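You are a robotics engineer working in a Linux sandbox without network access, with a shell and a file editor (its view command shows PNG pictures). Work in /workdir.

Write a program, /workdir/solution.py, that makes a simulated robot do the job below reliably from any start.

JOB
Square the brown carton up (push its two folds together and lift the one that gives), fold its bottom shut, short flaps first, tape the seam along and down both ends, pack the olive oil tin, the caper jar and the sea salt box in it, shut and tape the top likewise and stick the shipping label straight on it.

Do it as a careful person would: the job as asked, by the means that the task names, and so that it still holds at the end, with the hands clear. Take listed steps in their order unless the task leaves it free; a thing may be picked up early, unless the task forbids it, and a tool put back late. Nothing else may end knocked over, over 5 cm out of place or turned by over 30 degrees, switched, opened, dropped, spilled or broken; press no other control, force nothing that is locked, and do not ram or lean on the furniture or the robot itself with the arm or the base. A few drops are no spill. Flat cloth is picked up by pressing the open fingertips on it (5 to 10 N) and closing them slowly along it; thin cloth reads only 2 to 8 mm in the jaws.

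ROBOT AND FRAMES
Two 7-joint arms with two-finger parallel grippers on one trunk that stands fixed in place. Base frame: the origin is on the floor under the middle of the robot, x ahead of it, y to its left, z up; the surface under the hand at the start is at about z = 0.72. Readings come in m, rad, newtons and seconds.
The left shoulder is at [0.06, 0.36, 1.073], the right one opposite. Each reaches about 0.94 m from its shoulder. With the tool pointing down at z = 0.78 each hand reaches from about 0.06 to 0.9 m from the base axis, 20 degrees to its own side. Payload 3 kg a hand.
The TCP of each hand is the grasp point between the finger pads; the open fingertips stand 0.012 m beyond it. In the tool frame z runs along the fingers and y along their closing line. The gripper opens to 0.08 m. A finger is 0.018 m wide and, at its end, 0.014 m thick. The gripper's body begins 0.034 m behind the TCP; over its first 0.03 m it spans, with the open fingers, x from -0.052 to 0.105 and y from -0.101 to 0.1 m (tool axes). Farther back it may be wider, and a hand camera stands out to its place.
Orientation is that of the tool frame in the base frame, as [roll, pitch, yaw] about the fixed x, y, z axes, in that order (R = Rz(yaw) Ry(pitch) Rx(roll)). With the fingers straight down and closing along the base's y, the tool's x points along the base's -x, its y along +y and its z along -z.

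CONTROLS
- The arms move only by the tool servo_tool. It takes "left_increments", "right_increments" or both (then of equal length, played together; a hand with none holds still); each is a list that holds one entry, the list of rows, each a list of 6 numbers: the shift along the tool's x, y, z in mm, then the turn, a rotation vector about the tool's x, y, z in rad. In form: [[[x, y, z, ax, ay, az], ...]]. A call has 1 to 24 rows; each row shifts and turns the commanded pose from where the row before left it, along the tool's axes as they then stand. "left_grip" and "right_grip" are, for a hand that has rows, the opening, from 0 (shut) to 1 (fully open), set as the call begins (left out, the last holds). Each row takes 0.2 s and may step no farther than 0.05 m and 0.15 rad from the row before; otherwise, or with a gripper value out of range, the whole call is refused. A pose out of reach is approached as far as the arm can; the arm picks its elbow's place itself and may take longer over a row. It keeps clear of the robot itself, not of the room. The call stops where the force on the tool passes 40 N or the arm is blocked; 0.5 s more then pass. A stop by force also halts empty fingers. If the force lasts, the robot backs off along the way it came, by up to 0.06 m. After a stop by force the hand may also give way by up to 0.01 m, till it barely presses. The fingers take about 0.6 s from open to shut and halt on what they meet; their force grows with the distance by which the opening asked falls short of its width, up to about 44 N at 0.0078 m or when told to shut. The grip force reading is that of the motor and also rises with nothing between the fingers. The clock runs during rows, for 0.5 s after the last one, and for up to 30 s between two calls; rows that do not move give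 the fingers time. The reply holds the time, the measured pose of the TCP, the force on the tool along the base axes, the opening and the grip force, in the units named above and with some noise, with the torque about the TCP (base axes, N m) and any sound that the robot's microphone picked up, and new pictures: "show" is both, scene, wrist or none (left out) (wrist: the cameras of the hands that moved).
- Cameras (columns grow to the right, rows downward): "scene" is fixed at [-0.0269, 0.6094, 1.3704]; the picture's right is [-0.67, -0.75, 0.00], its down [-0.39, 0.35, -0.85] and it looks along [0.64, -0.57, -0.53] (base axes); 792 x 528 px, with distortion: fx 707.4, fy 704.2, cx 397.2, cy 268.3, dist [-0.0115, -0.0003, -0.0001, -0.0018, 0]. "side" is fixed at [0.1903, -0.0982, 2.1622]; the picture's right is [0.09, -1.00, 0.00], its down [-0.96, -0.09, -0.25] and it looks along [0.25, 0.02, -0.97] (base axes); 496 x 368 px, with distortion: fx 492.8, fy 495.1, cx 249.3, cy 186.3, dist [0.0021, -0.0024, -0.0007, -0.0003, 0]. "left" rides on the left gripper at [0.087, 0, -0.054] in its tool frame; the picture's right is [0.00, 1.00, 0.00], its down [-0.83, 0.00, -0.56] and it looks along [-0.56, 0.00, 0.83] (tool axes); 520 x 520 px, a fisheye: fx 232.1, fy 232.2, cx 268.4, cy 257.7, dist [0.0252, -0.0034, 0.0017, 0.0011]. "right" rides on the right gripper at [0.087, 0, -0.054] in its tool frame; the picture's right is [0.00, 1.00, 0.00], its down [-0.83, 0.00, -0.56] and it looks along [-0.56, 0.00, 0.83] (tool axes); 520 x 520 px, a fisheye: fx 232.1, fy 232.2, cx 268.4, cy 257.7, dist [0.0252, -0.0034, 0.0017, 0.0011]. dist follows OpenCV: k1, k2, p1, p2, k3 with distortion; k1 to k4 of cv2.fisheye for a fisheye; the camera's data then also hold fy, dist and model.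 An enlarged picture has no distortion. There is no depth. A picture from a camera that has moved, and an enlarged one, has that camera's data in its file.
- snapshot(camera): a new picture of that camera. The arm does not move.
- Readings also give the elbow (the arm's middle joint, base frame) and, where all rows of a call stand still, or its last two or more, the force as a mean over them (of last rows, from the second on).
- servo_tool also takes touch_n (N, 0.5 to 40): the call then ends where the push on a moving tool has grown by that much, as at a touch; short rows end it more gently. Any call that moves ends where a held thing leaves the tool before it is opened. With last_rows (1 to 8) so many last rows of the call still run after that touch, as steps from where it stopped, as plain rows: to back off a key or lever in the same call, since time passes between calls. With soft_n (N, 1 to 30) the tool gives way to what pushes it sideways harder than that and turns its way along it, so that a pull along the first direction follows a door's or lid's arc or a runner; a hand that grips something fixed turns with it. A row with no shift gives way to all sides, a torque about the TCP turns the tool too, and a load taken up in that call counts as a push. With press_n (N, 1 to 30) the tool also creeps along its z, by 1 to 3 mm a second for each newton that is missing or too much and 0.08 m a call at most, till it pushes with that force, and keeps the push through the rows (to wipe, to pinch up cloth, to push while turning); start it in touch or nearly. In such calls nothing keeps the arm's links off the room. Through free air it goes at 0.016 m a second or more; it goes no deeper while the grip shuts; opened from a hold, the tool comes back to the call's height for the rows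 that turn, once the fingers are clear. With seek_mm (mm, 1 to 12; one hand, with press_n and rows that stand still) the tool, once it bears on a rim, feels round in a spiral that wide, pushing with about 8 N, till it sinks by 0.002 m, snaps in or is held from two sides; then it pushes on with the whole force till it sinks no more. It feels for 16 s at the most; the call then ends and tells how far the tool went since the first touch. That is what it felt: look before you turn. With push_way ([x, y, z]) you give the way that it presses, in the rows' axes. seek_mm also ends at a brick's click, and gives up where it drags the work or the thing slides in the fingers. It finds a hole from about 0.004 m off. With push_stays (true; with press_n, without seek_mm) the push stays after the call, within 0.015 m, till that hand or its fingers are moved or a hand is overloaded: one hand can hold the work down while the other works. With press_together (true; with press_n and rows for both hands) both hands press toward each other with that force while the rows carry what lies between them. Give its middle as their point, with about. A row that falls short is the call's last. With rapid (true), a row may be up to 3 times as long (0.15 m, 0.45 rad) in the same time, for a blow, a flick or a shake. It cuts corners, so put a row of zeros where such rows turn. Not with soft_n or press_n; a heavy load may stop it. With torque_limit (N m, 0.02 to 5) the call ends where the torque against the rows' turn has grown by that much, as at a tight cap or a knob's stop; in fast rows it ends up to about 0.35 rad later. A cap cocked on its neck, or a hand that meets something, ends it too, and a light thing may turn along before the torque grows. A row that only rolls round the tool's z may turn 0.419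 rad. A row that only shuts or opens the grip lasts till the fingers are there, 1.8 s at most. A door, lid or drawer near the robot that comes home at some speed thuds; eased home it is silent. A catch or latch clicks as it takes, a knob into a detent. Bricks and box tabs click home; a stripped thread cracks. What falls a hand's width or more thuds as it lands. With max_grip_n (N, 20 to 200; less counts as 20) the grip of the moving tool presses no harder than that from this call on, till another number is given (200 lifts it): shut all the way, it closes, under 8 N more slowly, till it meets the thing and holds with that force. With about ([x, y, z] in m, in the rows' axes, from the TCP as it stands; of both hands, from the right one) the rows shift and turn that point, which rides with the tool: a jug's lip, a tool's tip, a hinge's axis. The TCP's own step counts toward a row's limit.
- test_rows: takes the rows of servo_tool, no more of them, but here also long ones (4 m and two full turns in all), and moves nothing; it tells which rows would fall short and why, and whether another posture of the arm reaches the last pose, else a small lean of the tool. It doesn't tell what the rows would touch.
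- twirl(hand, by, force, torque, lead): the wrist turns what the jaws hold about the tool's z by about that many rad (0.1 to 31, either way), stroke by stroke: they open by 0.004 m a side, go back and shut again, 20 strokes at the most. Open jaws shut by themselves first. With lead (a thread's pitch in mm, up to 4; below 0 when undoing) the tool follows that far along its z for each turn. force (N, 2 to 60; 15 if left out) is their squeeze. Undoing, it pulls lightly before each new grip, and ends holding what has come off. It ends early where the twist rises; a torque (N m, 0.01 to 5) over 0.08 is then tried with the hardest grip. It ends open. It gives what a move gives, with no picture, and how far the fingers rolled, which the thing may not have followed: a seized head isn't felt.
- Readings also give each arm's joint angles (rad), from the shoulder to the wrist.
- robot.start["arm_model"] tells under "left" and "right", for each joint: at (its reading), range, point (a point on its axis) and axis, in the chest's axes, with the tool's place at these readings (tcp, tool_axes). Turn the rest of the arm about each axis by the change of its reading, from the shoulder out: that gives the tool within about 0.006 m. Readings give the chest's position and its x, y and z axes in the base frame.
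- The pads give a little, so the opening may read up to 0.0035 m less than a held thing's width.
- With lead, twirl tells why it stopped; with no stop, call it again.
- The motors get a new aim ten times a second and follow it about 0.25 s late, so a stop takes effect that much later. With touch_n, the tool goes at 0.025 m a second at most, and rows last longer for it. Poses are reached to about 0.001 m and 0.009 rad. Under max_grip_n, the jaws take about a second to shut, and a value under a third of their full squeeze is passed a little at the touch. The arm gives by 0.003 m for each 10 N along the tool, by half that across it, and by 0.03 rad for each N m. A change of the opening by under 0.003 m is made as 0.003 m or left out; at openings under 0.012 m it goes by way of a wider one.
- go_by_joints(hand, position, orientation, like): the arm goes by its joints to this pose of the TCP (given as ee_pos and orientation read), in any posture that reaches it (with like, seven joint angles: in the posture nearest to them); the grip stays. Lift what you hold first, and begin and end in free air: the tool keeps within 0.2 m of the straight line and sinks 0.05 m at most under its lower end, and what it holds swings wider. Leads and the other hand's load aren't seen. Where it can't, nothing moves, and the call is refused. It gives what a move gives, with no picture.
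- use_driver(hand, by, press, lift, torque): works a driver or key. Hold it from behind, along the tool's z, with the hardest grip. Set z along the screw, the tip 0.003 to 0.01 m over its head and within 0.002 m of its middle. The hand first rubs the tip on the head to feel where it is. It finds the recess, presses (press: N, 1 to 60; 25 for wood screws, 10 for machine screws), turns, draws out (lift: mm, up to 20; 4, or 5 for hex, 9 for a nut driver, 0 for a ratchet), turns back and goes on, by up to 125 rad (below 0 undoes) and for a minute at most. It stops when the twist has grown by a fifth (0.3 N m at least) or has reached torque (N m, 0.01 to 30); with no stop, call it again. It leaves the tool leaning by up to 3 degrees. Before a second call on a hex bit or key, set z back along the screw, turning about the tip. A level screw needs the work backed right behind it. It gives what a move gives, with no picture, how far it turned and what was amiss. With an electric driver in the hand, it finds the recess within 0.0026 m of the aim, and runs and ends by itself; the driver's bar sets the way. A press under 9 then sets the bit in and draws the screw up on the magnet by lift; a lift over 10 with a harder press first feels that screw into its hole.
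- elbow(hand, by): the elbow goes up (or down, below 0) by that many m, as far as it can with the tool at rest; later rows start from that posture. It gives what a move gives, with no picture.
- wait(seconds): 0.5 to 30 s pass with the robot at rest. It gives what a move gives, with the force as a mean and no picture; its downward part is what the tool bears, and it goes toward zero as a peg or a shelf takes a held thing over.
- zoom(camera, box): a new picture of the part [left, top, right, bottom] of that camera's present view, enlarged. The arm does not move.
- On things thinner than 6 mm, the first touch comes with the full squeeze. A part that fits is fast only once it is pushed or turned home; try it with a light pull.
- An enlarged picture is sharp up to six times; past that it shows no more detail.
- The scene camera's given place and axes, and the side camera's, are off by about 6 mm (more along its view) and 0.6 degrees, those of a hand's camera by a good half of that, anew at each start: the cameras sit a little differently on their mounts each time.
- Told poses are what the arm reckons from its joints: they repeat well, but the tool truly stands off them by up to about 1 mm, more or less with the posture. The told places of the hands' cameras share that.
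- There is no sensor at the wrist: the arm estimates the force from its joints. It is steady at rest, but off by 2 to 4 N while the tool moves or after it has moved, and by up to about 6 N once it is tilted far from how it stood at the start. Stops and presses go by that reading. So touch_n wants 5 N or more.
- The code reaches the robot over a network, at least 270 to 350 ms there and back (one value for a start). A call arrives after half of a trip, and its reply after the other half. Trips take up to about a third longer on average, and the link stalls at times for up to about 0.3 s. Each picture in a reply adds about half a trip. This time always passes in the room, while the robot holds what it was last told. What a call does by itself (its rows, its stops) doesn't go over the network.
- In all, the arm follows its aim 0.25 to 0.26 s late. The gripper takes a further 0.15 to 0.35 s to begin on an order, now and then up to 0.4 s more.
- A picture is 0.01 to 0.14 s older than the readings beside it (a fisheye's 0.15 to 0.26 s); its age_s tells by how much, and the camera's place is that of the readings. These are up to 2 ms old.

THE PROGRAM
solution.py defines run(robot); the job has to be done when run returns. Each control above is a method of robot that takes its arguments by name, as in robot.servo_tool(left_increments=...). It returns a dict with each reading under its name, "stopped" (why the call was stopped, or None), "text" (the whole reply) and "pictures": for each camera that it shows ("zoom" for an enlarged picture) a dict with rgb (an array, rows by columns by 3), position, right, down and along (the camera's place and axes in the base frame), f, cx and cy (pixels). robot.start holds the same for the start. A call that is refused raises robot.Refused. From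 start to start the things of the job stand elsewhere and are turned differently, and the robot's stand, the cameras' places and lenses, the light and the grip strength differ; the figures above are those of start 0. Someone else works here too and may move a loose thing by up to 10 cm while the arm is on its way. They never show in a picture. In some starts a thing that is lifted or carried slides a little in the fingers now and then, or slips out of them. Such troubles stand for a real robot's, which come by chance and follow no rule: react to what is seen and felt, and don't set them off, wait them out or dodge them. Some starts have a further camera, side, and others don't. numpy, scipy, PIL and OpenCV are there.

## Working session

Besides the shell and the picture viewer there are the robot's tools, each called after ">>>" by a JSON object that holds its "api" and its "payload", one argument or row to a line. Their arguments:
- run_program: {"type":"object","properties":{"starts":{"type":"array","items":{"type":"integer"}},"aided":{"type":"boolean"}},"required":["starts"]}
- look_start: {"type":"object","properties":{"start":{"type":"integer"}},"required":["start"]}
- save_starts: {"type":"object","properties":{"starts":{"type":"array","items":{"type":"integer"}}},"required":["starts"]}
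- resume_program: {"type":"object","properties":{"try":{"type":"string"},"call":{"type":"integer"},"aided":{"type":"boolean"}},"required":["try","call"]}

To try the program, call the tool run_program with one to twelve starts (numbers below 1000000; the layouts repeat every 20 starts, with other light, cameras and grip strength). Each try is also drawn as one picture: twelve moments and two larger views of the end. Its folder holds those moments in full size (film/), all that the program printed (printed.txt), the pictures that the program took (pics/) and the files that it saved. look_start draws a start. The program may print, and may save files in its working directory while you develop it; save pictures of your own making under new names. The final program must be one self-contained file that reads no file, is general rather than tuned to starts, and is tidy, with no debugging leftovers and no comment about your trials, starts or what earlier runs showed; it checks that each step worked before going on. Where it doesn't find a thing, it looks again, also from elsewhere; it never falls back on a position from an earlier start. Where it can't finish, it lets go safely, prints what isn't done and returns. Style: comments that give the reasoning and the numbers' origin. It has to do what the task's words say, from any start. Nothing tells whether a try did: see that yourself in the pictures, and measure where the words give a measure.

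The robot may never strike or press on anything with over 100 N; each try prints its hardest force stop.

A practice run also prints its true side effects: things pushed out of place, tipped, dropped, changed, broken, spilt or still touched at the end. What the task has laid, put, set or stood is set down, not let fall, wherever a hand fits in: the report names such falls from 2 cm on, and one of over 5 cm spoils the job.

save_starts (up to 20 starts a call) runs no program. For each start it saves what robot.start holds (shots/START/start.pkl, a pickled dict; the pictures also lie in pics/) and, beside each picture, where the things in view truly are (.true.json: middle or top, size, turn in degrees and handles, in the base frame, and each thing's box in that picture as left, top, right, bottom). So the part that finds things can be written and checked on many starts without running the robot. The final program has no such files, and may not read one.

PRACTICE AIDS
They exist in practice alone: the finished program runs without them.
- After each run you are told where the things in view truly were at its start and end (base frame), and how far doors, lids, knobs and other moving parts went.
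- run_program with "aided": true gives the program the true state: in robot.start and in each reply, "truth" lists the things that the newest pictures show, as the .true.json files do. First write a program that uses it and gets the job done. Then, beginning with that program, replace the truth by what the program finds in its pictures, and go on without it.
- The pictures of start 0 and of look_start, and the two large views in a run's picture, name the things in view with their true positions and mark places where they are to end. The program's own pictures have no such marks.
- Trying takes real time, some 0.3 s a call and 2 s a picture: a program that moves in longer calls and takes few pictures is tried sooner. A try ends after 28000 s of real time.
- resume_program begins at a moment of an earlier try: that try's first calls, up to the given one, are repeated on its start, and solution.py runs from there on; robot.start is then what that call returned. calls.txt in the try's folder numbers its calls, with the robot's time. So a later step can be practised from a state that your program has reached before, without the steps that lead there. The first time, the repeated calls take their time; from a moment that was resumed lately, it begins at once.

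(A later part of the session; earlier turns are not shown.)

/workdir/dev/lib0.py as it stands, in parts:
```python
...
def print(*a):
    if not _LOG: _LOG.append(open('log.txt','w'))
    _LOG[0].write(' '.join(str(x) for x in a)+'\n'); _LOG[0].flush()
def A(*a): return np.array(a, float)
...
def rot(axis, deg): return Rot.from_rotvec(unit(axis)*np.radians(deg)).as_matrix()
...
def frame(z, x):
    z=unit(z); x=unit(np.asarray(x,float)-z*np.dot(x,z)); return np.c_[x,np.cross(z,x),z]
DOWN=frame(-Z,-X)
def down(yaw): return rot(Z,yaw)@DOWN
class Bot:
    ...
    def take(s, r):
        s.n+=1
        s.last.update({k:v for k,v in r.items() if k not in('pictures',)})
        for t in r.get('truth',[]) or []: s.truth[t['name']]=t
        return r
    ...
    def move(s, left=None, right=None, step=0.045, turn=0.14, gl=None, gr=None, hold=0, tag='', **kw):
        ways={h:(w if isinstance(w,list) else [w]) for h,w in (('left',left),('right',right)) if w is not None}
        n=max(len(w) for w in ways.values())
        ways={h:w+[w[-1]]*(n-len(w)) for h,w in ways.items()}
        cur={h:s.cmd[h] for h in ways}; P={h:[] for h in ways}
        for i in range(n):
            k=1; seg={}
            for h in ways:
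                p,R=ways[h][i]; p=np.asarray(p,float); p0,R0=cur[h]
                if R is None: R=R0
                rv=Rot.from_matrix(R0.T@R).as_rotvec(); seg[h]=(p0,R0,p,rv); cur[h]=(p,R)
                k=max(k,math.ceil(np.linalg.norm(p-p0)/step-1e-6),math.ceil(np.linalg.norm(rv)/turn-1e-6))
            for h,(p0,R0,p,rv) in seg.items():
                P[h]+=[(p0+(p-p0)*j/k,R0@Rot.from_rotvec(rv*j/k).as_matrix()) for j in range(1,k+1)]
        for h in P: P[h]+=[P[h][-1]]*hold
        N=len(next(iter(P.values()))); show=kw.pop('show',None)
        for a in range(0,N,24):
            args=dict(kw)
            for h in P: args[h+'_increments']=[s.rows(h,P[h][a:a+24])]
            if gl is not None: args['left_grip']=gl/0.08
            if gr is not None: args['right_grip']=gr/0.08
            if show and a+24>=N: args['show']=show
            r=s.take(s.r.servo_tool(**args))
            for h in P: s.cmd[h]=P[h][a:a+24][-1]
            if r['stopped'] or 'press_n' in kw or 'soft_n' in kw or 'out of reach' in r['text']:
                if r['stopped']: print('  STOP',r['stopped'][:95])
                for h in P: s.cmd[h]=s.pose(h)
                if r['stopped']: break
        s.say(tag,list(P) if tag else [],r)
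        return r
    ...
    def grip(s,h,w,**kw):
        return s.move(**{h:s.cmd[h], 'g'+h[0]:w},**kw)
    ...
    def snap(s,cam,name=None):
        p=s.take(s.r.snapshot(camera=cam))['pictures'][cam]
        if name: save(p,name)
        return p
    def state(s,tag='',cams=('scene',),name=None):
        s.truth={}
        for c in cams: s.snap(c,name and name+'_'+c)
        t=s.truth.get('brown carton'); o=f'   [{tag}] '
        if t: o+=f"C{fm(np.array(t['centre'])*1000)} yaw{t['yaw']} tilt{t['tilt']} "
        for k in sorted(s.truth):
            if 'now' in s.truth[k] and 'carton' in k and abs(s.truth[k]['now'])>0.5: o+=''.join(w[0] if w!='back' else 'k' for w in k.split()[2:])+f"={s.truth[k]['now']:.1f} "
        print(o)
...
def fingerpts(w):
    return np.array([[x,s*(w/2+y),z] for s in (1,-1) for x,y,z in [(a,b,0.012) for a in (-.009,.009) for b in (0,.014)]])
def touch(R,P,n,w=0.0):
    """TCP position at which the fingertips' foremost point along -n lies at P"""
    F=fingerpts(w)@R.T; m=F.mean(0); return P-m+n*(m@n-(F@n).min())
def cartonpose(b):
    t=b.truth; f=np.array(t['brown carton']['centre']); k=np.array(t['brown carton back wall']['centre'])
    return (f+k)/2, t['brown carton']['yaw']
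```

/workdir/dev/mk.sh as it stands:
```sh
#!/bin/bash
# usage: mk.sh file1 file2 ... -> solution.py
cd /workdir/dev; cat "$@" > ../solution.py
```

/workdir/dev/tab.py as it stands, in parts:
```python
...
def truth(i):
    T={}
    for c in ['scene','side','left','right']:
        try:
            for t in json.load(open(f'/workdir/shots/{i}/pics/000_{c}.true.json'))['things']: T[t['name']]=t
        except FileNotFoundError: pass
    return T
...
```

```bash
cd /workdir; tail -12 runs/021_start5/calls.txt | cut -c1-150; cd dev; python3 - <<'E'
s=open('lib0.py').read()
s=s.replace("                if r['stopped']: break\n","                if r['stopped'] or 'out of reach' in r['text']: break\n")
open('lib0.py','w').write(s)
E
cat > e16.py <<'E'
def run(robot):
    b=Bot(robot); b.state('free',('scene','left'))
    c,yaw=cartonpose(b); C=rot(Z,yaw); top=0.892; o=A(c[0],c[1],top)
    up=lambda P,z:(P[0]+Z*z,P[1])
    def long(s,al,back=0,r=0.045,lean=60,w=0.06):
        R=C@rot(X,-s*lean)@frame(-Z,s*Y); n=C@rot(X,s*al)@(s*Y); u=C@rot(X,s*al)@Z
        return touch(R,o+C@A(0,s*0.07,0)+n*(0.0037+back)+u*r,n,w),R
    def hold(x,z,tilt):
        R=C@rot(Y,-tilt)@frame(-Z,-Y); k=R@A(0,0,0.012)+C@rot(Y,-tilt)@A(-0.054,0,0)
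        return o+C@A(x,-0.03,z)-k,R
    b.move(left=[up(long(1,0,0.08),0.12),long(1,0,0.015)],gl=0.06,tag='B')
    b.move(right=[(A(0.55,-0.3,1.1),DOWN),hold(-0.066,0.10,20)],gr=0.08); b.move(right=hold(-0.066,0.055,20),step=0.02)
    b.move(right=hold(-0.06,0.026,20),step=0.005,tag='A1'); b.move(right=hold(-0.046,0.02,20),step=0.004,tag='A2'); b.state(name='b')
    b.move(right=[hold(-0.048,0.015,10),hold(-0.054,-0.002,0)],step=0.004,turn=0.04,hold=2,tag='A3'); b.state(name='c')
    a0=-10
    for a in (5,15,40,65,88):
        xs=np.linspace(a0,a,6)[1:]; a0=a
        r=b.move(left=[long(1,x) for x in xs],hold=2,tag=str(a),touch_n=25); b.state(name=f'd{a:03d}')
        if r['stopped']: return
    b.move(right=up(b.cmd['right'],0.12),step=0.02); b.state('Aout',name='e')
    b.move(right=[up(long(-1,0,0.03,lean=35),0.08),long(-1,0,0.012,lean=35)],gr=0.06)
    b.move(right=[long(-1,x,lean=35) for x in np.arange(-5,89,4)],hold=2,tag='2nd'); b.state('shut',name='f')
E
./mk.sh lib0.py e16.py
```

```text
34 77.9 s servo_tool
35 81.1 s servo_tool
36 81.4 s snapshot
37 85.5 s servo_tool
38 85.8 s snapshot
39 89.2 s servo_tool
40 89.5 s snapshot
41 90.0 s snapshot
42 94.9 s servo_tool
43 97.5 s servo_tool
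44 98.6 s servo_tool
45 99.6 s servo_tool
```

>>> {"api": "resume_program", "payload": {
  "try": "021_start5",
  "call": 41,
  "aided": true
}}

```text
start 5: the program ran to its end; ended at 139 s after 27 calls; force stops 0; side effects: order left bottom is still touched; order back bottom is still touched; order front bottom is still touched; order right bottom is still touched; picture: runs/022_start5/film.png
truly, at the start (base frame, m): brown carton middle [0.518, -0.125, 0.722], turned -90.0 degrees; olive oil tin middle [0.422, 0.16, 0.74], turned -38.0 degrees; brown carton inside top [0.473, -0.125, 0.793], turned -90.0 degrees; caper jar middle [0.596, 0.136, 0.753], turned -19.0 degrees; sea salt box middle [0.755, 0.088, 0.74], turned -99.0 degrees; shipping label middle [0.743, -0.045, 0.795], turned -90.0 degrees; brown carton back top flap middle [0.604, -0.265, 0.731], turned to 0.0 degrees (shut 90.0, open 0.0); brown carton back wall middle [0.518, -0.265, 0.731], turned to 178.0 degrees (shut 90.0, open 0.0); brown carton front top flap middle [0.604, -0.125, 0.722], turned to 0.0 degrees (shut 90.0, open 0.0); green lid middle [0.513, 0.265, 0.732], turned -90.0 degrees; brown carton right top flap middle [0.6, -0.3, 0.724], turned to -0.0 degrees (shut 90.0, open 0.0); brown carton left top flap middle [0.6, -0.09, 0.728], turned to 0.0 degrees (shut 90.0, open 0.0); blue lid middle [0.598, 0.265, 0.732], turned -90.0 degrees; brown carton right wall middle [0.518, -0.3, 0.724], turned to 2.0 degrees (shut 90.0, open 0.0); brown carton left wall middle [0.518, -0.09, 0.728], turned to 2.0 degrees (shut 90.0, open 0.0); black lid middle [0.428, 0.265, 0.732], turned -90.0 degrees
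truly, at the end (base frame, m): brown carton middle [0.506, -0.317, 0.841], turned 1.0 degrees; olive oil tin middle [0.422, 0.16, 0.74], turned -38.0 degrees; brown carton inside top [0.505, -0.245, 0.886], turned 1.0 degrees; caper jar middle [0.596, 0.136, 0.753], turned -19.0 degrees; sea salt box middle [0.755, 0.088, 0.74], turned -99.0 degrees; shipping label middle [0.743, -0.045, 0.795], turned -90.0 degrees; brown carton back bottom flap middle [0.509, -0.174, 0.928], turned to 1.6 degrees (shut 90.0, open 0.0); brown carton left bottom flap middle [0.435, -0.247, 0.896], turned to 77.5 degrees (shut 90.0, open 0.0); brown carton back wall middle [0.509, -0.173, 0.841], turned to 91.7 degrees (shut 90.0, open 0.0); brown carton front bottom flap middle [0.506, -0.313, 0.928], turned to 5.8 degrees (shut 90.0, open 0.0); brown carton right bottom flap middle [0.588, -0.243, 0.913], turned to 47.1 degrees (shut 90.0, open 0.0); brown carton left wall middle [0.401, -0.246, 0.841], turned to 88.3 degrees (shut 90.0, open 0.0); brown carton right wall middle [0.614, -0.243, 0.841], turned to 88.3 degrees (shut 90.0, open 0.0); brown carton back top flap middle [0.509, -0.174, 0.755], turned to 1.1 degrees (shut 90.0, open 0.0); brown carton left top flap middle [0.401, -0.246, 0.759], turned to 0.0 degrees (shut 90.0, open 0.0); brown carton front top flap middle [0.506, -0.317, 0.755], turned to 0.1 degrees (shut 90.0, open 0.0)
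truly, parts that move: brown carton back top flap turns from 90 (shut) to 0 (open) degrees: 0 at the start, -0.6 to 1.1 on the way, 1.1 at the end; brown carton back wall turns from 90 (shut) to 0 (open) degrees: 178 at the start, 88.2 to 178 on the way, 91.7 at the end; brown carton front top flap turns from 90 (shut) to 0 (open) degrees: 0 at the start, 0 to 6.1 on the way, 0.1 at the end; brown carton right top flap turns from 90 (shut) to 0 (open) degrees: -0 at the start, -0 to -0 on the way, -0 at the end; brown carton left top flap turns from 90 (shut) to 0 (open) degrees: 0 at the start, 0 to 0 on the way, 0 at the end; brown carton right wall turns from 90 (shut) to 0 (open) degrees: 2 at the start, 2 to 91.8 on the way, 88.3 at the end; brown carton left wall turns from 90 (shut) to 0 (open) degrees: 2 at the start, 2 to 91.8 on the way, 88.3 at the end; brown carton back bottom flap turns from 90 (shut) to 0 (open) degrees: -0 at the start, -0.9 to 8.5 on the way, 1.6 at the end
```

```bash
cd /workdir; dev/L; dev/M 3 520 '*_scene'
```

```text
/workdir/runs/022_start5
   [free] C(478,-266,841) yaw1.0 tilt90 kw=93.7 lbf=52.4 lw=86.3 rbf=46.9 rw=86.3 
#3 B l p(480,-91,943) e(-0,-0,-0) a0.2 F(2.6,0.3,1.9) o59.8
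#7 A1 r p(470,-224,949) e(1,-0,1) a0.3 F(-1.0,-2.9,3.0) o79.7
#8 A2 r p(483,-224,942) e(0,-0,0) a0.3 F(-1.7,-0.6,1.1) o80.0
   [] C(486,-265,841) yaw1.0 tilt90 ktf=0.6 kw=93.4 fbf=-1.4 ftf=0.9 lbf=68.9 lw=86.6 rbf=46.8 rw=86.6 
#10 A3 r p(482,-224,904) e(-0,-0,2) a0.4 F(-2.2,-1.0,6.9) o79.4
   [] C(499,-267,841) yaw2.0 tilt90 ktf=0.7 kw=92.6 fbf=-1.4 ftf=1.0 lbf=88.4 lw=87.4 rbf=72.5 rw=87.4 
#12 5 l p(479,-109,944) e(-1,1,0) a0.3 F(2.7,0.6,1.3) o59.8
   [] C(499,-268,841) yaw2.0 tilt90 kbf=1.8 ktf=0.7 kw=92.4 fbf=-1.4 ftf=1.6 lbf=88.4 lw=87.6 rbf=72.6 rw=87.6 
#14 15 l p(480,-118,943) e(-0,2,0) a0.5 F(2.4,3.0,2.9) o59.8
   [] C(500,-270,841) yaw2.0 tilt90 kbf=7.1 ktf=0.7 kw=90.8 fbf=-1.4 ftf=2.1 lbf=89.1 lw=89.2 rbf=72.0 rw=89.2 
#16 40 l p(481,-136,936) e(0,2,1) a0.3 F(2.0,5.1,2.7) o59.8
   [] C(503,-288,841) yaw1.0 tilt88 kbf=8.5 ktf=0.7 kw=89.0 fbf=-1.4 ftf=5.6 lbf=90.8 lw=91.1 rbf=63.1 rw=91.1 
#18 65 l p(481,-149,926) e(0,2,0) a0.3 F(2.2,4.3,4.4) o59.8
   [] C(505,-305,841) yaw1.0 tilt90 kbf=6.4 ktf=0.6 kw=88.2 fbf=2.0 ftf=5.6 lbf=89.3 lw=91.8 rbf=49.2 rw=91.8 
#20 88 l p(482,-154,911) e(1,4,0) a0.4 F(2.3,11.4,3.1) o59.8
   [] C(504,-312,841) yaw1.0 tilt90 kbf=3.8 ktf=-0.6 kw=90.0 fbf=4.1 ftf=6.1 lbf=88.1 lw=90.0 rbf=49.2 rw=90.0 
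   [Aout] C(504,-319,841) yaw1.0 tilt90 kbf=-0.9 ktf=-0.6 kw=93.0 lbf=59.3 lw=87.0 rbf=46.9 rw=87.0 
#26 2nd r p(484,-229,917) e(2,-3,4) a1.0 F(0.9,-5.8,12.3) o59.8
   [shut] C(506,-317,841) yaw1.0 tilt90 kbf=1.6 ktf=1.1 kw=91.7 fbf=5.8 lbf=77.5 lw=88.3 rbf=47.1 rw=88.3 
```

View /tmp/a.jpg

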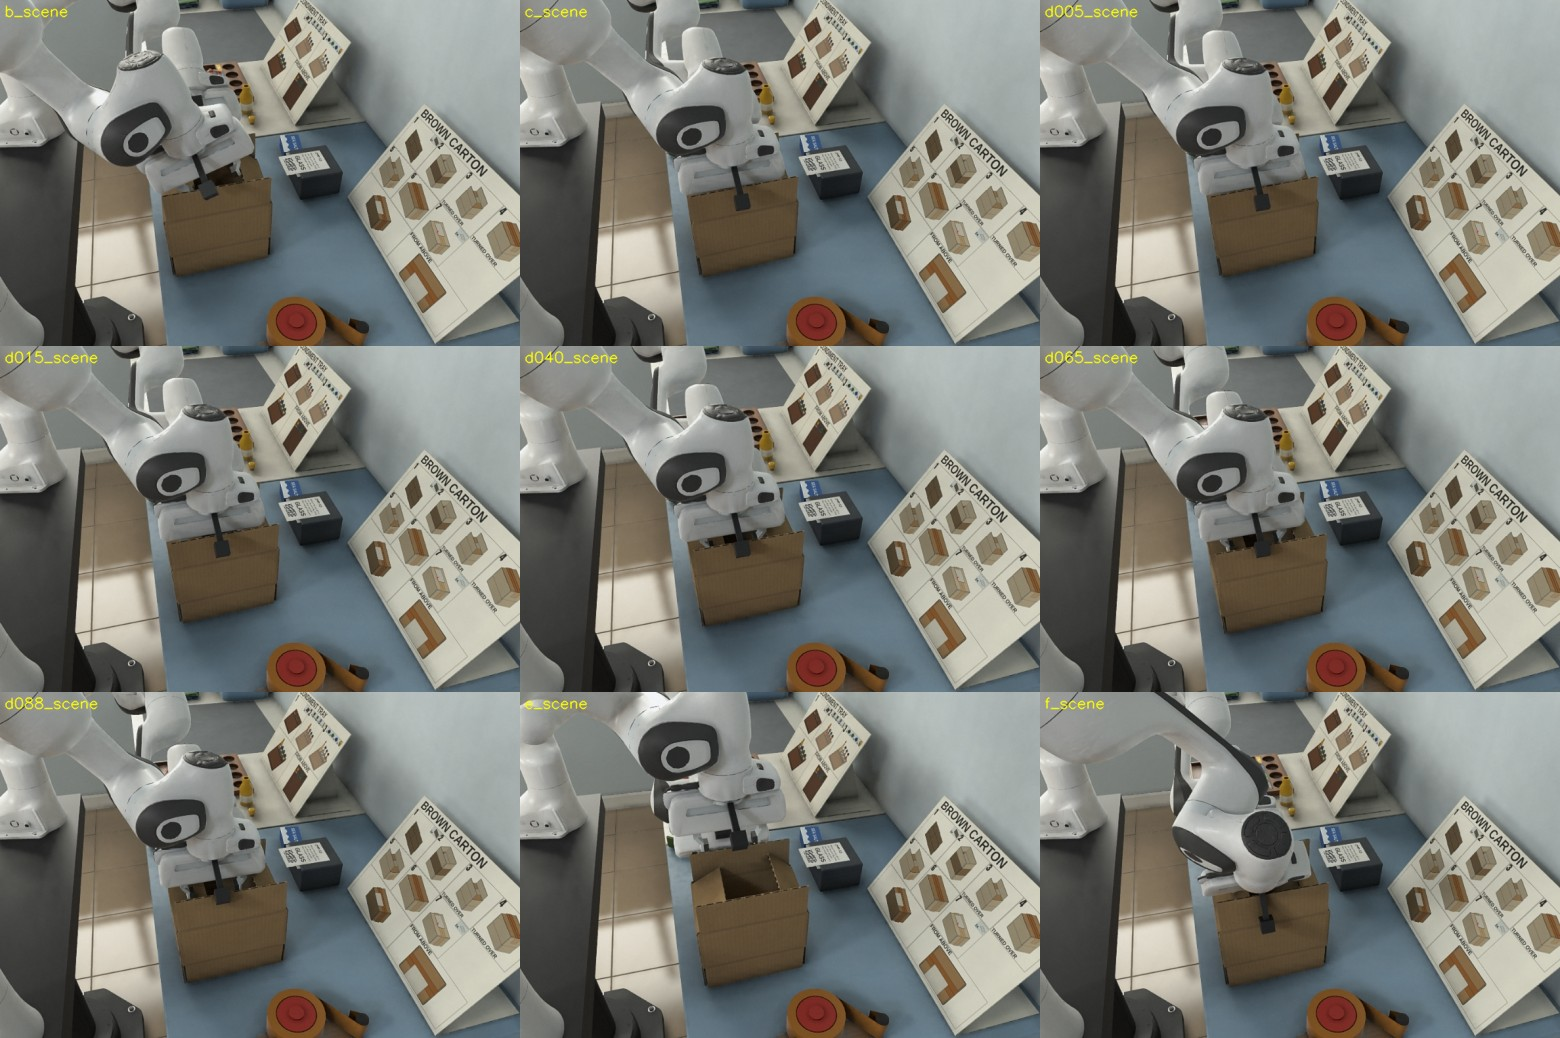

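```bash
cd /workdir/dev; cat > e17.py <<'E'
def run(robot):
    b=Bot(robot); b.state('free',('scene','left'))
    top=0.892
    up=lambda P,z:(P[0]+Z*z,P[1])
    b.move(left=(A(0.45,0.1,1.1),b.cmd['left'][1]))
    b.move(right=[(A(0.55,-0.3,1.1),DOWN)],gr=0.0)
    for s,amax,wait in ((-1,110,0),(-1,135,0),(1,95,0),(1,95,20),(1,135,0)):
        b.state('pre',('scene','left'))
        c,yaw=cartonpose(b); C=rot(Z,yaw); o=A(c[0],c[1],top); R=C@frame(-Z,-Y)
        a0=b.truth['brown carton %s bottom flap'%('left' if s<0 else 'right')]['now']
        def P(al,r=0.042,back=0):
            n=C@rot(Y,-s*al)@(s*X); u=C@rot(Y,-s*al)@Z
            k=o+C@A(s*0.105,-0.03,-.004)+n*(0.0037+back)+u*r
            return k-C@A(s*0.014,0,0)+Z*0.012,R
        b.move(right=[up(P(a0),0.1),up(P(a0),0.012)]); 
        b.move(right=[P(x) for x in np.arange(a0,amax+1,4)],hold=2,tag=f'{s} {amax}',step=0.004); b.state('held')
        if wait: b.take(robot.wait(seconds=wait))
        b.move(right=[P(x) for x in np.arange(amax,50,-6)]+[up(P(50),0.1)]); b.state('rel',('scene','left'))
    b.take(robot.wait(seconds=30)); b.state('later',('scene','left'))
E
./mk.sh lib0.py e17.py
```

```text
(no output)
```

>>> {"api": "resume_program", "payload": {
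  "try": "021_start5",
  "call": 41,
  "aided": true
}}

```text
start 5: the program ran to its end; ended at 216 s after 49 calls; force stops 1, the hardest at 40 N; side effects: none; picture: runs/023_start5/film.png
truly, at the start (base frame, m): brown carton middle [0.518, -0.125, 0.722], turned -90.0 degrees; olive oil tin middle [0.422, 0.16, 0.74], turned -38.0 degrees; brown carton inside top [0.473, -0.125, 0.793], turned -90.0 degrees; caper jar middle [0.596, 0.136, 0.753], turned -19.0 degrees; sea salt box middle [0.755, 0.088, 0.74], turned -99.0 degrees; shipping label middle [0.743, -0.045, 0.795], turned -90.0 degrees; brown carton back top flap middle [0.604, -0.265, 0.731], turned to 0.0 degrees (shut 90.0, open 0.0); brown carton back wall middle [0.518, -0.265, 0.731], turned to 178.0 degrees (shut 90.0, open 0.0); brown carton front top flap middle [0.604, -0.125, 0.722], turned to 0.0 degrees (shut 90.0, open 0.0); green lid middle [0.513, 0.265, 0.732], turned -90.0 degrees; brown carton right top flap middle [0.6, -0.3, 0.724], turned to -0.0 degrees (shut 90.0, open 0.0); brown carton left top flap middle [0.6, -0.09, 0.728], turned to 0.0 degrees (shut 90.0, open 0.0); blue lid middle [0.598, 0.265, 0.732], turned -90.0 degrees; brown carton right wall middle [0.518, -0.3, 0.724], turned to 2.0 degrees (shut 90.0, open 0.0); brown carton left wall middle [0.518, -0.09, 0.728], turned to 2.0 degrees (shut 90.0, open 0.0); black lid middle [0.428, 0.265, 0.732], turned -90.0 degrees
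truly, at the end (base frame, m): brown carton middle [0.492, -0.273, 0.841], turned 0.0 degrees; olive oil tin middle [0.422, 0.16, 0.74], turned -38.0 degrees; brown carton inside top [0.491, -0.201, 0.886], turned 0.0 degrees; caper jar middle [0.596, 0.136, 0.753], turned -19.0 degrees; sea salt box middle [0.755, 0.088, 0.74], turned -99.0 degrees; shipping label middle [0.743, -0.045, 0.795], turned -90.0 degrees; brown carton front bottom flap middle [0.492, -0.272, 0.928], turned to 0.1 degrees (shut 90.0, open 0.0); brown carton right bottom flap middle [0.566, -0.199, 0.891], turned to 85.6 degrees (shut 90.0, open 0.0); brown carton back bottom flap middle [0.498, -0.128, 0.928], turned to -1.0 degrees (shut 90.0, open 0.0); brown carton left bottom flap middle [0.42, -0.202, 0.903], turned to 64.9 degrees (shut 90.0, open 0.0); brown carton right wall middle [0.602, -0.2, 0.841], turned to 87.2 degrees (shut 90.0, open 0.0); brown carton back wall middle [0.498, -0.129, 0.841], turned to 92.8 degrees (shut 90.0, open 0.0); brown carton left wall middle [0.388, -0.201, 0.841], turned to 87.2 degrees (shut 90.0, open 0.0); brown carton right top flap middle [0.602, -0.201, 0.759], turned to -0.0 degrees (shut 90.0, open 0.0); brown carton front top flap middle [0.492, -0.272, 0.755], turned to 0.7 degrees (shut 90.0, open 0.0); brown carton back top flap middle [0.498, -0.13, 0.755], turned to 1.0 degrees (shut 90.0, open 0.0)
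truly, parts that move: brown carton back top flap turns from 90 (shut) to 0 (open) degrees: 0 at the start, 0 to 1 on the way, 1 at the end; brown carton back wall turns from 90 (shut) to 0 (open) degrees: 178 at the start, 92.8 to 178 on the way, 92.8 at the end; brown carton front top flap turns from 90 (shut) to 0 (open) degrees: 0 at the start, 0 to 1 on the way, 0.7 at the end; brown carton right top flap turns from 90 (shut) to 0 (open) degrees: -0 at the start, -0 to -0 on the way, -0 at the end; brown carton left top flap turns from 90 (shut) to 0 (open) degrees: 0 at the start, 0 to 0 on the way, -0 at the end; brown carton right wall turns from 90 (shut) to 0 (open) degrees: 2 at the start, 2 to 87.2 on the way, 87.2 at the end; brown carton left wall turns from 90 (shut) to 0 (open) degrees: 2 at the start, 2 to 87.2 on the way, 87.2 at the end; brown carton right bottom flap turns from 90 (shut) to 0 (open) degrees: 46.9 at the start, 40.8 to 121.4 on the way, 85.6 at the end
```

```bash
cd /workdir; dev/L
```

```text
/workdir/runs/023_start5
   [free] C(478,-266,841) yaw1.0 tilt90 kw=93.7 lbf=52.4 lw=86.3 rbf=46.9 rw=86.3 
   [pre] C(478,-266,841) yaw1.0 tilt90 kw=93.7 ftf=1.0 lbf=52.4 lw=86.3 rbf=46.9 rw=86.3 
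#8 -1 110 r p(432,-225,893) e(0,-0,3) a1.5 F(-3.5,-0.1,8.7) o0.0
   [held] C(473,-267,842) yaw-1.0 tilt90 ktf=0.8 kw=92.8 fbf=-1.5 ftf=0.8 lbf=100.7 lw=87.2 rbf=50.1 rw=87.2 
   [rel] C(469,-266,841) yaw-1.0 tilt90 ktf=0.8 kw=93.9 fbf=-1.5 ftf=0.8 lbf=55.0 lw=86.1 rbf=46.8 rw=86.1 
   [pre] C(469,-266,841) yaw-1.0 tilt90 ktf=0.8 kw=93.9 fbf=-1.5 ftf=0.8 lbf=55.0 lw=86.1 rbf=46.8 rw=86.1 
  STOP stopped in row 24 (right hand): the force on the tool passed its limit at 40 N (the readings ar
#16 -1 135 r p(419,-223,882) e(0,0,0) a0.0 F(1.6,-1.6,4.8) o9.9
   [held] C(460,-267,841) yaw-3.0 tilt90 ktf=1.0 kw=93.1 fbf=-0.9 lbf=115.8 lw=86.9 rbf=46.8 rw=86.9 
   [rel] C(463,-266,841) yaw-3.0 tilt90 ktf=0.8 kw=92.9 ftf=0.7 lbf=73.9 lw=87.1 rbf=40.8 rw=87.1 
   [pre] C(463,-266,841) yaw-3.0 tilt90 ktf=0.8 kw=92.9 ftf=0.7 lbf=72.8 lw=87.1 rbf=40.8 rw=87.1 
#24 1 95 r p(517,-227,901) e(0,0,-1) a0.1 F(-1.2,-1.4,4.4) o0.0
   [held] C(472,-267,841) yaw-2.0 tilt90 ktf=0.9 kw=92.8 lbf=64.9 lw=87.2 rbf=91.3 rw=87.2 
   [rel] C(476,-269,841) yaw-2.0 tilt90 ktf=0.9 kw=93.2 lbf=64.8 lw=86.8 rbf=50.9 rw=86.8 
   [pre] C(476,-269,841) yaw-2.0 tilt90 ktf=0.9 kw=93.2 lbf=64.8 lw=86.8 rbf=50.9 rw=86.8 
#32 1 95 r p(529,-229,900) e(-0,-0,-0) a0.2 F(0.1,-2.2,3.4) o0.0
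   [held] C(482,-270,841) yaw-1.0 tilt90 kbf=-1.0 ktf=1.0 kw=92.8 lbf=64.8 lw=87.2 rbf=92.4 rw=87.2 
   [rel] C(486,-272,841) yaw0.0 tilt90 kbf=-1.0 ktf=1.0 kw=93.2 lbf=64.8 lw=86.8 rbf=54.6 rw=86.8 
   [pre] C(486,-272,841) yaw0.0 tilt90 kbf=-1.0 ktf=1.0 kw=93.2 lbf=64.8 lw=86.8 rbf=54.6 rw=86.8 
#42 1 135 r p(548,-230,878) e(-1,0,5) a0.7 F(-7.1,-1.7,14.7) o0.0
   [held] C(493,-271,843) yaw0.0 tilt90 kbf=-1.0 ktf=1.0 kw=92.9 lbf=73.2 lw=87.1 rbf=121.4 rw=87.1 
   [rel] C(492,-273,841) yaw0.0 tilt90 kbf=-1.0 ktf=1.0 kw=92.8 ftf=0.7 lbf=64.9 lw=87.2 rbf=87.2 rw=87.2 
   [later] C(492,-273,841) yaw0.0 tilt90 kbf=-1.0 ktf=1.0 kw=92.8 ftf=0.7 lbf=64.9 lw=87.2 rbf=85.6 rw=87.2 
```

```bash
cd /workdir
head -34 runs/021_start5/calls.txt | tail -9; cd dev; cat >> lib0.py <<'E'
def touch1(R,P,n,w,toward):
    """like touch, with only the finger that lies toward the given direction"""
    F=fingerpts(w); s=np.sign(R[:,1]@toward); F=F[F[:,1]*s>0]@R.T; m=F.mean(0); return P-m+n*(m@n-(F@n).min())
def up(P,z): return (P[0]+Z*z,P[1])
E
cat > e18.py <<'E'
def run(robot):
    b=Bot(robot); b.state('stood',('scene','left'))
    c,yaw=cartonpose(b); C=rot(Z,yaw); top=0.892; o=A(c[0],c[1],top)
    def short(s,al,back=0,lean=25):
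        r=np.interp(al,[0,90,120,150,160],[.055,.055,.05,.044,.043])
        R=C@rot(Y,s*lean)@frame(-Z,-s*Y); n=C@rot(Y,-s*al)@(s*X); u=C@rot(Y,-s*al)@Z
        return touch1(R,o+C@A(s*0.105,s*0.01,-.004)+n*(0.0037+back)+u*r,n,0.08,-s*C[:,0]),R
    b.move(left=up(short(-1,0,0.04),0.12),right=up(short(1,0,0.04),0.12),gl=0.08,gr=0.08)
    b.move(left=short(-1,0,0.03),right=short(1,0,0.03),tag='ready')
    b.move(left=short(-1,0),right=short(1,0),step=0.005)
    for i,xs in enumerate((np.arange(3,31,3),np.arange(35,91,5),np.arange(95,126,5),np.arange(130,156,5))):
        r=b.move(left=[short(-1,x) for x in xs],right=[short(1,x) for x in xs],hold=2,tag='short'); b.state(cams=('scene','left'),name=f'a{i}')
        if r['stopped']: break
    xs=np.arange(150,69,-8)
    b.move(left=[short(-1,x,0.002) for x in xs]+[up(short(-1,70),0.15)],right=[short(1,x,0.002) for x in xs]+[up(short(1,70),0.15)]); b.state('free',('scene','left'),name='b')
    c,yaw=cartonpose(b); C=rot(Z,yaw); o=A(c[0],c[1],top)
    def long(s,al,back=0,r=0.052,lean=40,w=0.06):
        R=C@rot(X,-s*lean)@frame(-Z,s*Y); n=C@rot(X,s*al)@(s*Y); u=C@rot(X,s*al)@Z
        return touch(R,o+C@A(0,s*0.07,0)+n*(0.0037+back)+u*r,n,w),R
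    b.move(left=[up(long(1,0,0.06),0.14)],gl=0.06); b.move(right=[up(long(-1,0,0.06),0.14)],gr=0.06)
    b.move(left=long(1,0,0.015),right=long(-1,0,0.015),tag='B')
    a0=-10
    for a in (15,40,65,89):
        xs=np.linspace(a0,a,8)[1:]; a0=a
        r=b.move(left=[long(1,x) for x in xs],right=[long(-1,x) for x in xs],hold=2,tag=str(a),touch_n=20); b.state(name=f'd{a:03d}')
        if r['stopped']: return
E
./mk.sh lib0.py e18.py
```

```text
26 62.8 s snapshot
27 66.0 s servo_tool
28 67.9 s servo_tool
29 69.7 s servo_tool
30 70.0 s snapshot
31 70.6 s snapshot
32 74.0 s servo_tool
33 75.5 s servo_tool
34 77.9 s servo_tool
```

>>> {"api": "resume_program", "payload": {
  "try": "021_start5",
  "call": 31,
  "aided": true
}}

```text
start 5: the program ran to its end; ended at 113 s after 27 calls; force stops 0; side effects: order back bottom is still touched; order front bottom is still touched; picture: runs/024_start5/film.png
truly, at the start (base frame, m): brown carton middle [0.518, -0.125, 0.722], turned -90.0 degrees; olive oil tin middle [0.422, 0.16, 0.74], turned -38.0 degrees; brown carton inside top [0.473, -0.125, 0.793], turned -90.0 degrees; caper jar middle [0.596, 0.136, 0.753], turned -19.0 degrees; sea salt box middle [0.755, 0.088, 0.74], turned -99.0 degrees; shipping label middle [0.743, -0.045, 0.795], turned -90.0 degrees; brown carton back top flap middle [0.604, -0.265, 0.731], turned to 0.0 degrees (shut 90.0, open 0.0); brown carton back wall middle [0.518, -0.265, 0.731], turned to 178.0 degrees (shut 90.0, open 0.0); brown carton front top flap middle [0.604, -0.125, 0.722], turned to 0.0 degrees (shut 90.0, open 0.0); green lid middle [0.513, 0.265, 0.732], turned -90.0 degrees; brown carton right top flap middle [0.6, -0.3, 0.724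], turned to -0.0 degrees (shut 90.0, open 0.0); brown carton left top flap middle [0.6, -0.09, 0.728], turned to 0.0 degrees (shut 90.0, open 0.0); blue lid middle [0.598, 0.265, 0.732], turned -90.0 degrees; brown carton right wall middle [0.518, -0.3, 0.724], turned to 2.0 degrees (shut 90.0, open 0.0); brown carton left wall middle [0.518, -0.09, 0.728], turned to 2.0 degrees (shut 90.0, open 0.0); black lid middle [0.428, 0.265, 0.732], turned -90.0 degrees
truly, at the end (base frame, m): brown carton middle [0.48, -0.264, 0.841], turned -3.0 degrees; olive oil tin middle [0.422, 0.16, 0.74], turned -38.0 degrees; brown carton inside top [0.484, -0.193, 0.886], turned -3.0 degrees; caper jar middle [0.596, 0.136, 0.753], turned -19.0 degrees; sea salt box middle [0.755, 0.088, 0.74], turned -99.0 degrees; shipping label middle [0.743, -0.045, 0.795], turned -90.0 degrees; brown carton back bottom flap middle [0.488, -0.131, 0.926], turned to 16.4 degrees (shut 90.0, open 0.0); brown carton front bottom flap middle [0.48, -0.255, 0.927], turned to 14.4 degrees (shut 90.0, open 0.0); brown carton back wall middle [0.488, -0.121, 0.841], turned to 90.3 degrees (shut 90.0, open 0.0); brown carton left bottom flap middle [0.412, -0.189, 0.895], turned to 78.7 degrees (shut 90.0, open 0.0); brown carton right bottom flap middle [0.555, -0.196, 0.891], turned to 85.4 degrees (shut 90.0, open 0.0); brown carton right wall middle [0.591, -0.198, 0.841], turned to 89.7 degrees (shut 90.0, open 0.0); brown carton left wall middle [0.377, -0.187, 0.841], turned to 89.7 degrees (shut 90.0, open 0.0); brown carton front top flap middle [0.48, -0.264, 0.755], turned to 0.8 degrees (shut 90.0, open 0.0); brown carton right top flap middle [0.591, -0.198, 0.759], turned to -0.0 degrees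 (shut 90.0, open 0.0); brown carton left top flap middle [0.377, -0.187, 0.759], turned to 0.0 degrees (shut 90.0, open 0.0)
truly, parts that move: brown carton back top flap turns from 90 (shut) to 0 (open) degrees: 0 at the start, 0 to 0 on the way, -0 at the end; brown carton back wall turns from 90 (shut) to 0 (open) degrees: 178 at the start, 87.2 to 178 on the way, 90.3 at the end; brown carton front top flap turns from 90 (shut) to 0 (open) degrees: 0 at the start, 0 to 1.3 on the way, 0.8 at the end; brown carton right top flap turns from 90 (shut) to 0 (open) degrees: -0 at the start, -0 to -0 on the way, -0 at the end; brown carton left top flap turns from 90 (shut) to 0 (open) degrees: 0 at the start, 0 to 0 on the way, 0 at the end; brown carton right wall turns from 90 (shut) to 0 (open) degrees: 2 at the start, 2 to 92.8 on the way, 89.7 at the end; brown carton left wall turns from 90 (shut) to 0 (open) degrees: 2 at the start, 2 to 92.8 on the way, 89.7 at the end; brown carton back bottom flap turns from 90 (shut) to 0 (open) degrees: -0 at the start, -0 to 16.4 on the way, 16.4 at the end
```

```bash
cd /workdir; dev/L; dev/M 3 520 '*_scene'
```

```text
/workdir/runs/024_start5
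   [stood] C(453,-257,841) yaw0.0 tilt90 kw=117.1 lw=62.9 rw=62.9 
#4 ready l p(290,-203,936) e(-2,0,1) a0.2 F(1.3,-2.6,1.7) o80.0
#4 ready r p(677,-183,935) e(-0,0,1) a0.3 F(1.4,-1.0,0.6) o80.0
#6 short l p(351,-203,932) e(-2,0,1) a0.2 F(-4.3,-1.8,-1.9) o79.4
#6 short r p(618,-183,931) e(2,-0,0) a0.2 F(5.3,0.7,0.2) o79.4
   [] C(483,-265,845) yaw-2.0 tilt90 kw=87.2 ftf=1.3 lbf=30.8 lw=92.8 rbf=27.9 rw=92.8 
#9 short l p(386,-203,888) e(-0,-0,2) a0.4 F(-0.8,-1.4,3.1) o80.0
#9 short r p(583,-182,887) e(1,1,2) a0.5 F(1.4,-2.6,4.8) o80.0
   [] C(480,-266,841) yaw-1.0 tilt90 kw=88.1 ftf=1.1 lbf=85.4 lw=91.9 rbf=85.2 rw=91.9 
#12 short l p(378,-203,860) e(1,0,2) a0.3 F(4.9,-3.1,2.0) o80.0
#12 short r p(590,-182,860) e(-1,1,1) a0.5 F(-2.2,-1.0,5.6) o80.0
   [] C(480,-265,841) yaw-1.0 tilt90 kw=88.6 ftf=0.9 lbf=115.8 lw=91.4 rbf=122.8 rw=91.4 
#15 short l p(361,-203,846) e(1,0,2) a0.2 F(5.6,-3.6,4.3) o80.0
#15 short r p(608,-182,844) e(-1,1,0) a0.4 F(-2.9,-1.4,3.6) o80.0
   [] C(473,-265,841) yaw-2.0 tilt90 kw=93.1 ftf=0.9 lbf=140.8 lw=86.9 rbf=154.0 rw=86.9 
   [free] C(474,-265,841) yaw-3.0 tilt90 kw=92.8 ftf=1.0 lbf=78.2 lw=87.2 rbf=89.1 rw=87.2 
#23 B l p(486,-89,954) e(-1,1,0) a0.1 F(2.8,-2.0,0.9) o60.2
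#23 B r p(475,-296,953) e(-0,0,0) a0.2 F(0.7,-0.6,1.0) o60.2
#24 15 l p(485,-119,955) e(0,2,2) a0.1 F(1.8,3.4,1.5) o60.2
#24 15 r p(478,-267,955) e(1,-1,1) a0.3 F(-0.6,-7.3,2.7) o60.2
   [] C(479,-265,841) yaw-3.0 tilt90 kbf=13.4 kw=90.5 fbf=13.0 ftf=1.0 lbf=78.8 lw=89.5 rbf=85.4 rw=89.5 
  STOP stopped in row 5 (left hand): the force on the tool changed by as much as was asked; the comman
#26 40 l p(488,-122,955) e(0,0,0) a0.0 F(2.3,6.3,2.4) o60.2
#26 40 r p(478,-265,956) e(0,0,0) a0.0 F(-1.4,-6.9,2.0) o60.2
   [] C(480,-264,841) yaw-3.0 tilt90 kbf=16.4 kw=90.3 fbf=14.4 ftf=0.8 lbf=78.7 lw=89.7 rbf=85.4 rw=89.7 
```

View /tmp/a.jpg

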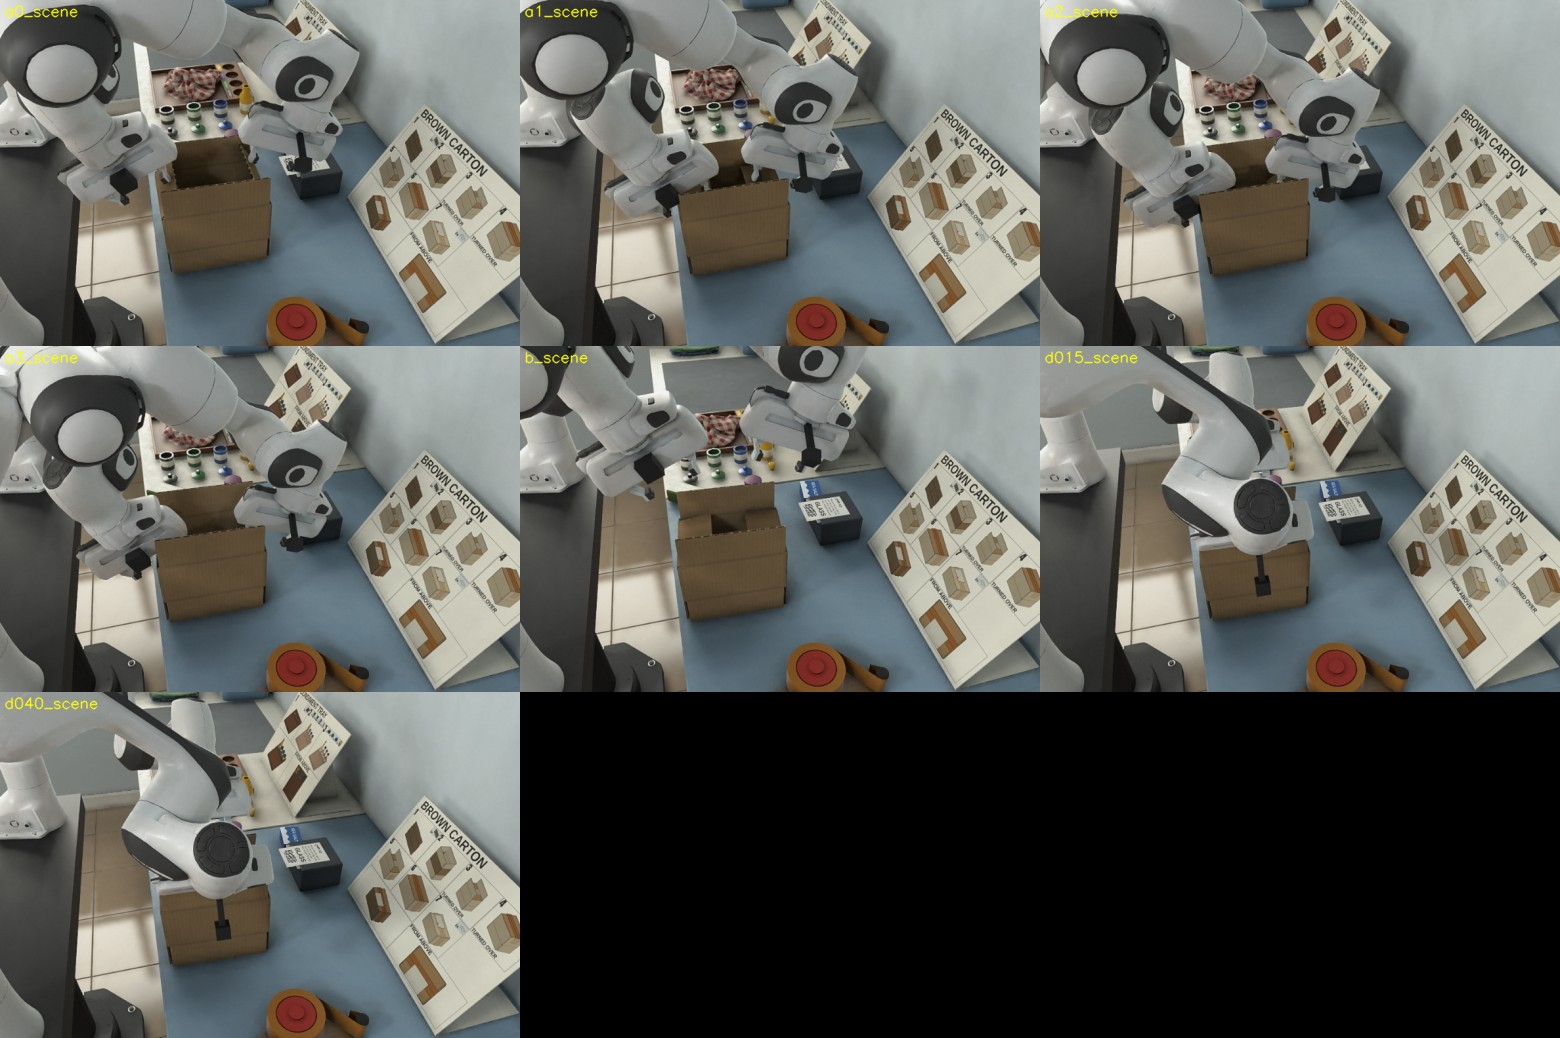

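```bash
cd /workdir
sed -n 48,54p runs/024_start5/calls.txt; cd dev; cat > e19.py <<'E'
def run(robot):
    b=Bot(robot); b.state('free',('scene','left'))
    c,yaw=cartonpose(b); C=rot(Z,yaw); top=0.892; o=A(c[0],c[1],top)
    def long(s,al,back=0,r=0.05,lean=60,w=0.06):
        R=C@rot(X,-s*lean)@frame(-Z,s*Y); n=C@rot(X,s*al)@(s*Y); u=C@rot(X,s*al)@Z
        return touch(R,o+C@A(0,s*0.07,0)+n*(0.0037+back)+u*r,n,w),R
    def hold(z): return o+C@A(0,-0.033,z+0.012),C@frame(-Z,-Y)
    b.move(left=[up(long(1,0,0.08),0.12),long(1,0,0.015)],gl=0.06,tag='B')
    b.move(right=hold(0.12),gr=0.08); b.move(right=hold(0.03),step=0.02)
    b.move(right=hold(-0.008),step=0.004,hold=2,tag='A3'); b.state(name='c')
    a0=-10
    for a in (15,40,70):
        xs=np.linspace(a0,a,8)[1:]; a0=a
        r=b.move(left=[long(1,x) for x in xs],hold=2,tag=str(a),touch_n=25); b.state(name=f'd{a:03d}')
        if r['stopped']: return
    b.move(right=hold(0.12),step=0.02); b.state('Aout',name='e')
    b.move(left=[long(1,x) for x in (75,80,85,90,95)],hold=2,tag='B90'); b.state()
    b.move(right=[up(long(-1,0,0.03,lean=35),0.08),long(-1,0,0.012,lean=35)],gr=0.06)
    b.move(right=[long(-1,x,lean=35) for x in np.arange(-5,95,4)],hold=2,tag='2nd'); b.state('shut',name='f')
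    b.move(left=[long(1,x,0.003) for x in np.arange(85,40,-8)]+[up(long(1,40,0.03),0.12)],right=[long(-1,x,0.003,lean=35) for x in np.arange(85,40,-8)]+[up(long(-1,40,0.03,lean=35),0.12)]); b.state('free',('scene','left'),name='g')
    c,yaw=cartonpose(b); C=rot(Z,yaw); o=A(c[0],c[1],top)
    g=A(0.552,-0.477,0.749)
    b.move(right=(g+A(0,0,0.3),down(10)),gr=0.05); b.truth={}; b.snap('right','gun')
    t=b.truth['red tape gun']; print(t); G=rot(Z,t['yaw']); og=np.array(t['handles'][0])+G@A(0.007,0,0)
    p=og+G@A(0.03,0,0.002); R=G@DOWN
    b.move(right=(p+A(0,0,0.1),R),gr=0.05); b.move(right=(p,R),step=0.02); b.grip('right',0,hold=3,tag='grip')
    b.move(right=(p+A(0,0,0.05),R),step=0.01); b.move(right=(p+A(0,0,0.35),R),step=0.03)
    Rl=C@rot(Y,-25)@frame(-Z,-X)
    P=lambda z:(touch(Rl,o+C@A(-0.085,0,0.0037+z),Z,0.05),Rl)
    b.move(left=P(0.12),gl=0.05); b.move(left=P(0.05),step=0.02); b.move(left=P(-0.005),step=0.004,hold=2,tag='holdboth'); b.state('held',('scene','left'),name='h')
E
./mk.sh lib0.py e19.py
```

```text
48 95.4 s snapshot
49 99.4 s servo_tool
50 99.7 s snapshot
51 100.3 s snapshot
52 103.2 s servo_tool
53 105.3 s servo_tool
54 107.7 s servo_tool
```

>>> {"api": "resume_program", "payload": {
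  "try": "024_start5",
  "call": 51,
  "aided": true
}}

```text
start 5: the program ran to its end; ended at 165 s after 36 calls; force stops 1, the hardest at 43 N; side effects: order gun is still touched; order back bottom is still touched; order front bottom is still touched; picture: runs/025_start5/film.png
truly, at the start (base frame, m): brown carton middle [0.518, -0.125, 0.722], turned -90.0 degrees; olive oil tin middle [0.422, 0.16, 0.74], turned -38.0 degrees; brown carton inside top [0.473, -0.125, 0.793], turned -90.0 degrees; caper jar middle [0.596, 0.136, 0.753], turned -19.0 degrees; sea salt box middle [0.755, 0.088, 0.74], turned -99.0 degrees; shipping label middle [0.743, -0.045, 0.795], turned -90.0 degrees; brown carton back top flap middle [0.604, -0.265, 0.731], turned to 0.0 degrees (shut 90.0, open 0.0); brown carton back wall middle [0.518, -0.265, 0.731], turned to 178.0 degrees (shut 90.0, open 0.0); brown carton front top flap middle [0.604, -0.125, 0.722], turned to 0.0 degrees (shut 90.0, open 0.0); green lid middle [0.513, 0.265, 0.732], turned -90.0 degrees; brown carton right top flap middle [0.6, -0.3, 0.724], turned to -0.0 degrees (shut 90.0, open 0.0); brown carton left top flap middle [0.6, -0.09, 0.728], turned to 0.0 degrees (shut 90.0, open 0.0); blue lid middle [0.598, 0.265, 0.732], turned -90.0 degrees; brown carton right wall middle [0.518, -0.3, 0.724], turned to 2.0 degrees (shut 90.0, open 0.0); brown carton left wall middle [0.518, -0.09, 0.728], turned to 2.0 degrees (shut 90.0, open 0.0); black lid middle [0.428, 0.265, 0.732], turned -90.0 degrees
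truly, at the end (base frame, m): brown carton middle [0.468, -0.328, 0.841], turned -3.0 degrees; olive oil tin middle [0.422, 0.16, 0.74], turned -38.0 degrees; brown carton inside top [0.472, -0.256, 0.886], turned -3.0 degrees; caper jar middle [0.596, 0.136, 0.753], turned -19.0 degrees; sea salt box middle [0.755, 0.088, 0.74], turned -99.0 degrees; shipping label middle [0.743, -0.045, 0.795], turned -90.0 degrees; brown carton left bottom flap middle [0.404, -0.254, 0.89], turned to 86.8 degrees (shut 90.0, open 0.0); red tape gun middle [0.55, -0.475, 1.099], turned 10.0 degrees; brown carton left wall middle [0.369, -0.25, 0.841], turned to 87.4 degrees (shut 90.0, open 0.0); brown carton front bottom flap middle [0.469, -0.324, 0.928], turned to 6.5 degrees (shut 90.0, open 0.0); brown carton back bottom flap middle [0.482, -0.186, 0.928], turned to 1.3 degrees (shut 90.0, open 0.0); brown carton back wall middle [0.482, -0.185, 0.841], turned to 92.6 degrees (shut 90.0, open 0.0); brown carton right bottom flap middle [0.547, -0.259, 0.891], turned to 85.2 degrees (shut 90.0, open 0.0); brown carton left top flap middle [0.369, -0.25, 0.759], turned to 0.0 degrees (shut 90.0, open 0.0); brown carton front top flap middle [0.468, -0.327, 0.755], turned to 1.7 degrees (shut 90.0, open 0.0); brown carton back top flap middle [0.482, -0.184, 0.755], turned to -0.9 degrees (shut 90.0, open 0.0)
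truly, parts that move: brown carton back top flap turns from 90 (shut) to 0 (open) degrees: 0 at the start, -1 to 0.8 on the way, -0.9 at the end; brown carton back wall turns from 90 (shut) to 0 (open) degrees: 178 at the start, 87.2 to 178 on the way, 92.6 at the end; brown carton front top flap turns from 90 (shut) to 0 (open) degrees: 0 at the start, -0.3 to 9 on the way, 1.7 at the end; brown carton right top flap turns from 90 (shut) to 0 (open) degrees: -0 at the start, -0 to -0 on the way, -0 at the end; brown carton left top flap turns from 90 (shut) to 0 (open) degrees: 0 at the start, 0 to 0 on the way, 0 at the end; brown carton right wall turns from 90 (shut) to 0 (open) degrees: 2 at the start, 2 to 92.8 on the way, 87.4 at the end; brown carton left wall turns from 90 (shut) to 0 (open) degrees: 2 at the start, 2 to 92.8 on the way, 87.4 at the end; brown carton back bottom flap turns from 90 (shut) to 0 (open) degrees: -0 at the start, -1.1 to 8.8 on the way, 1.3 at the end
```

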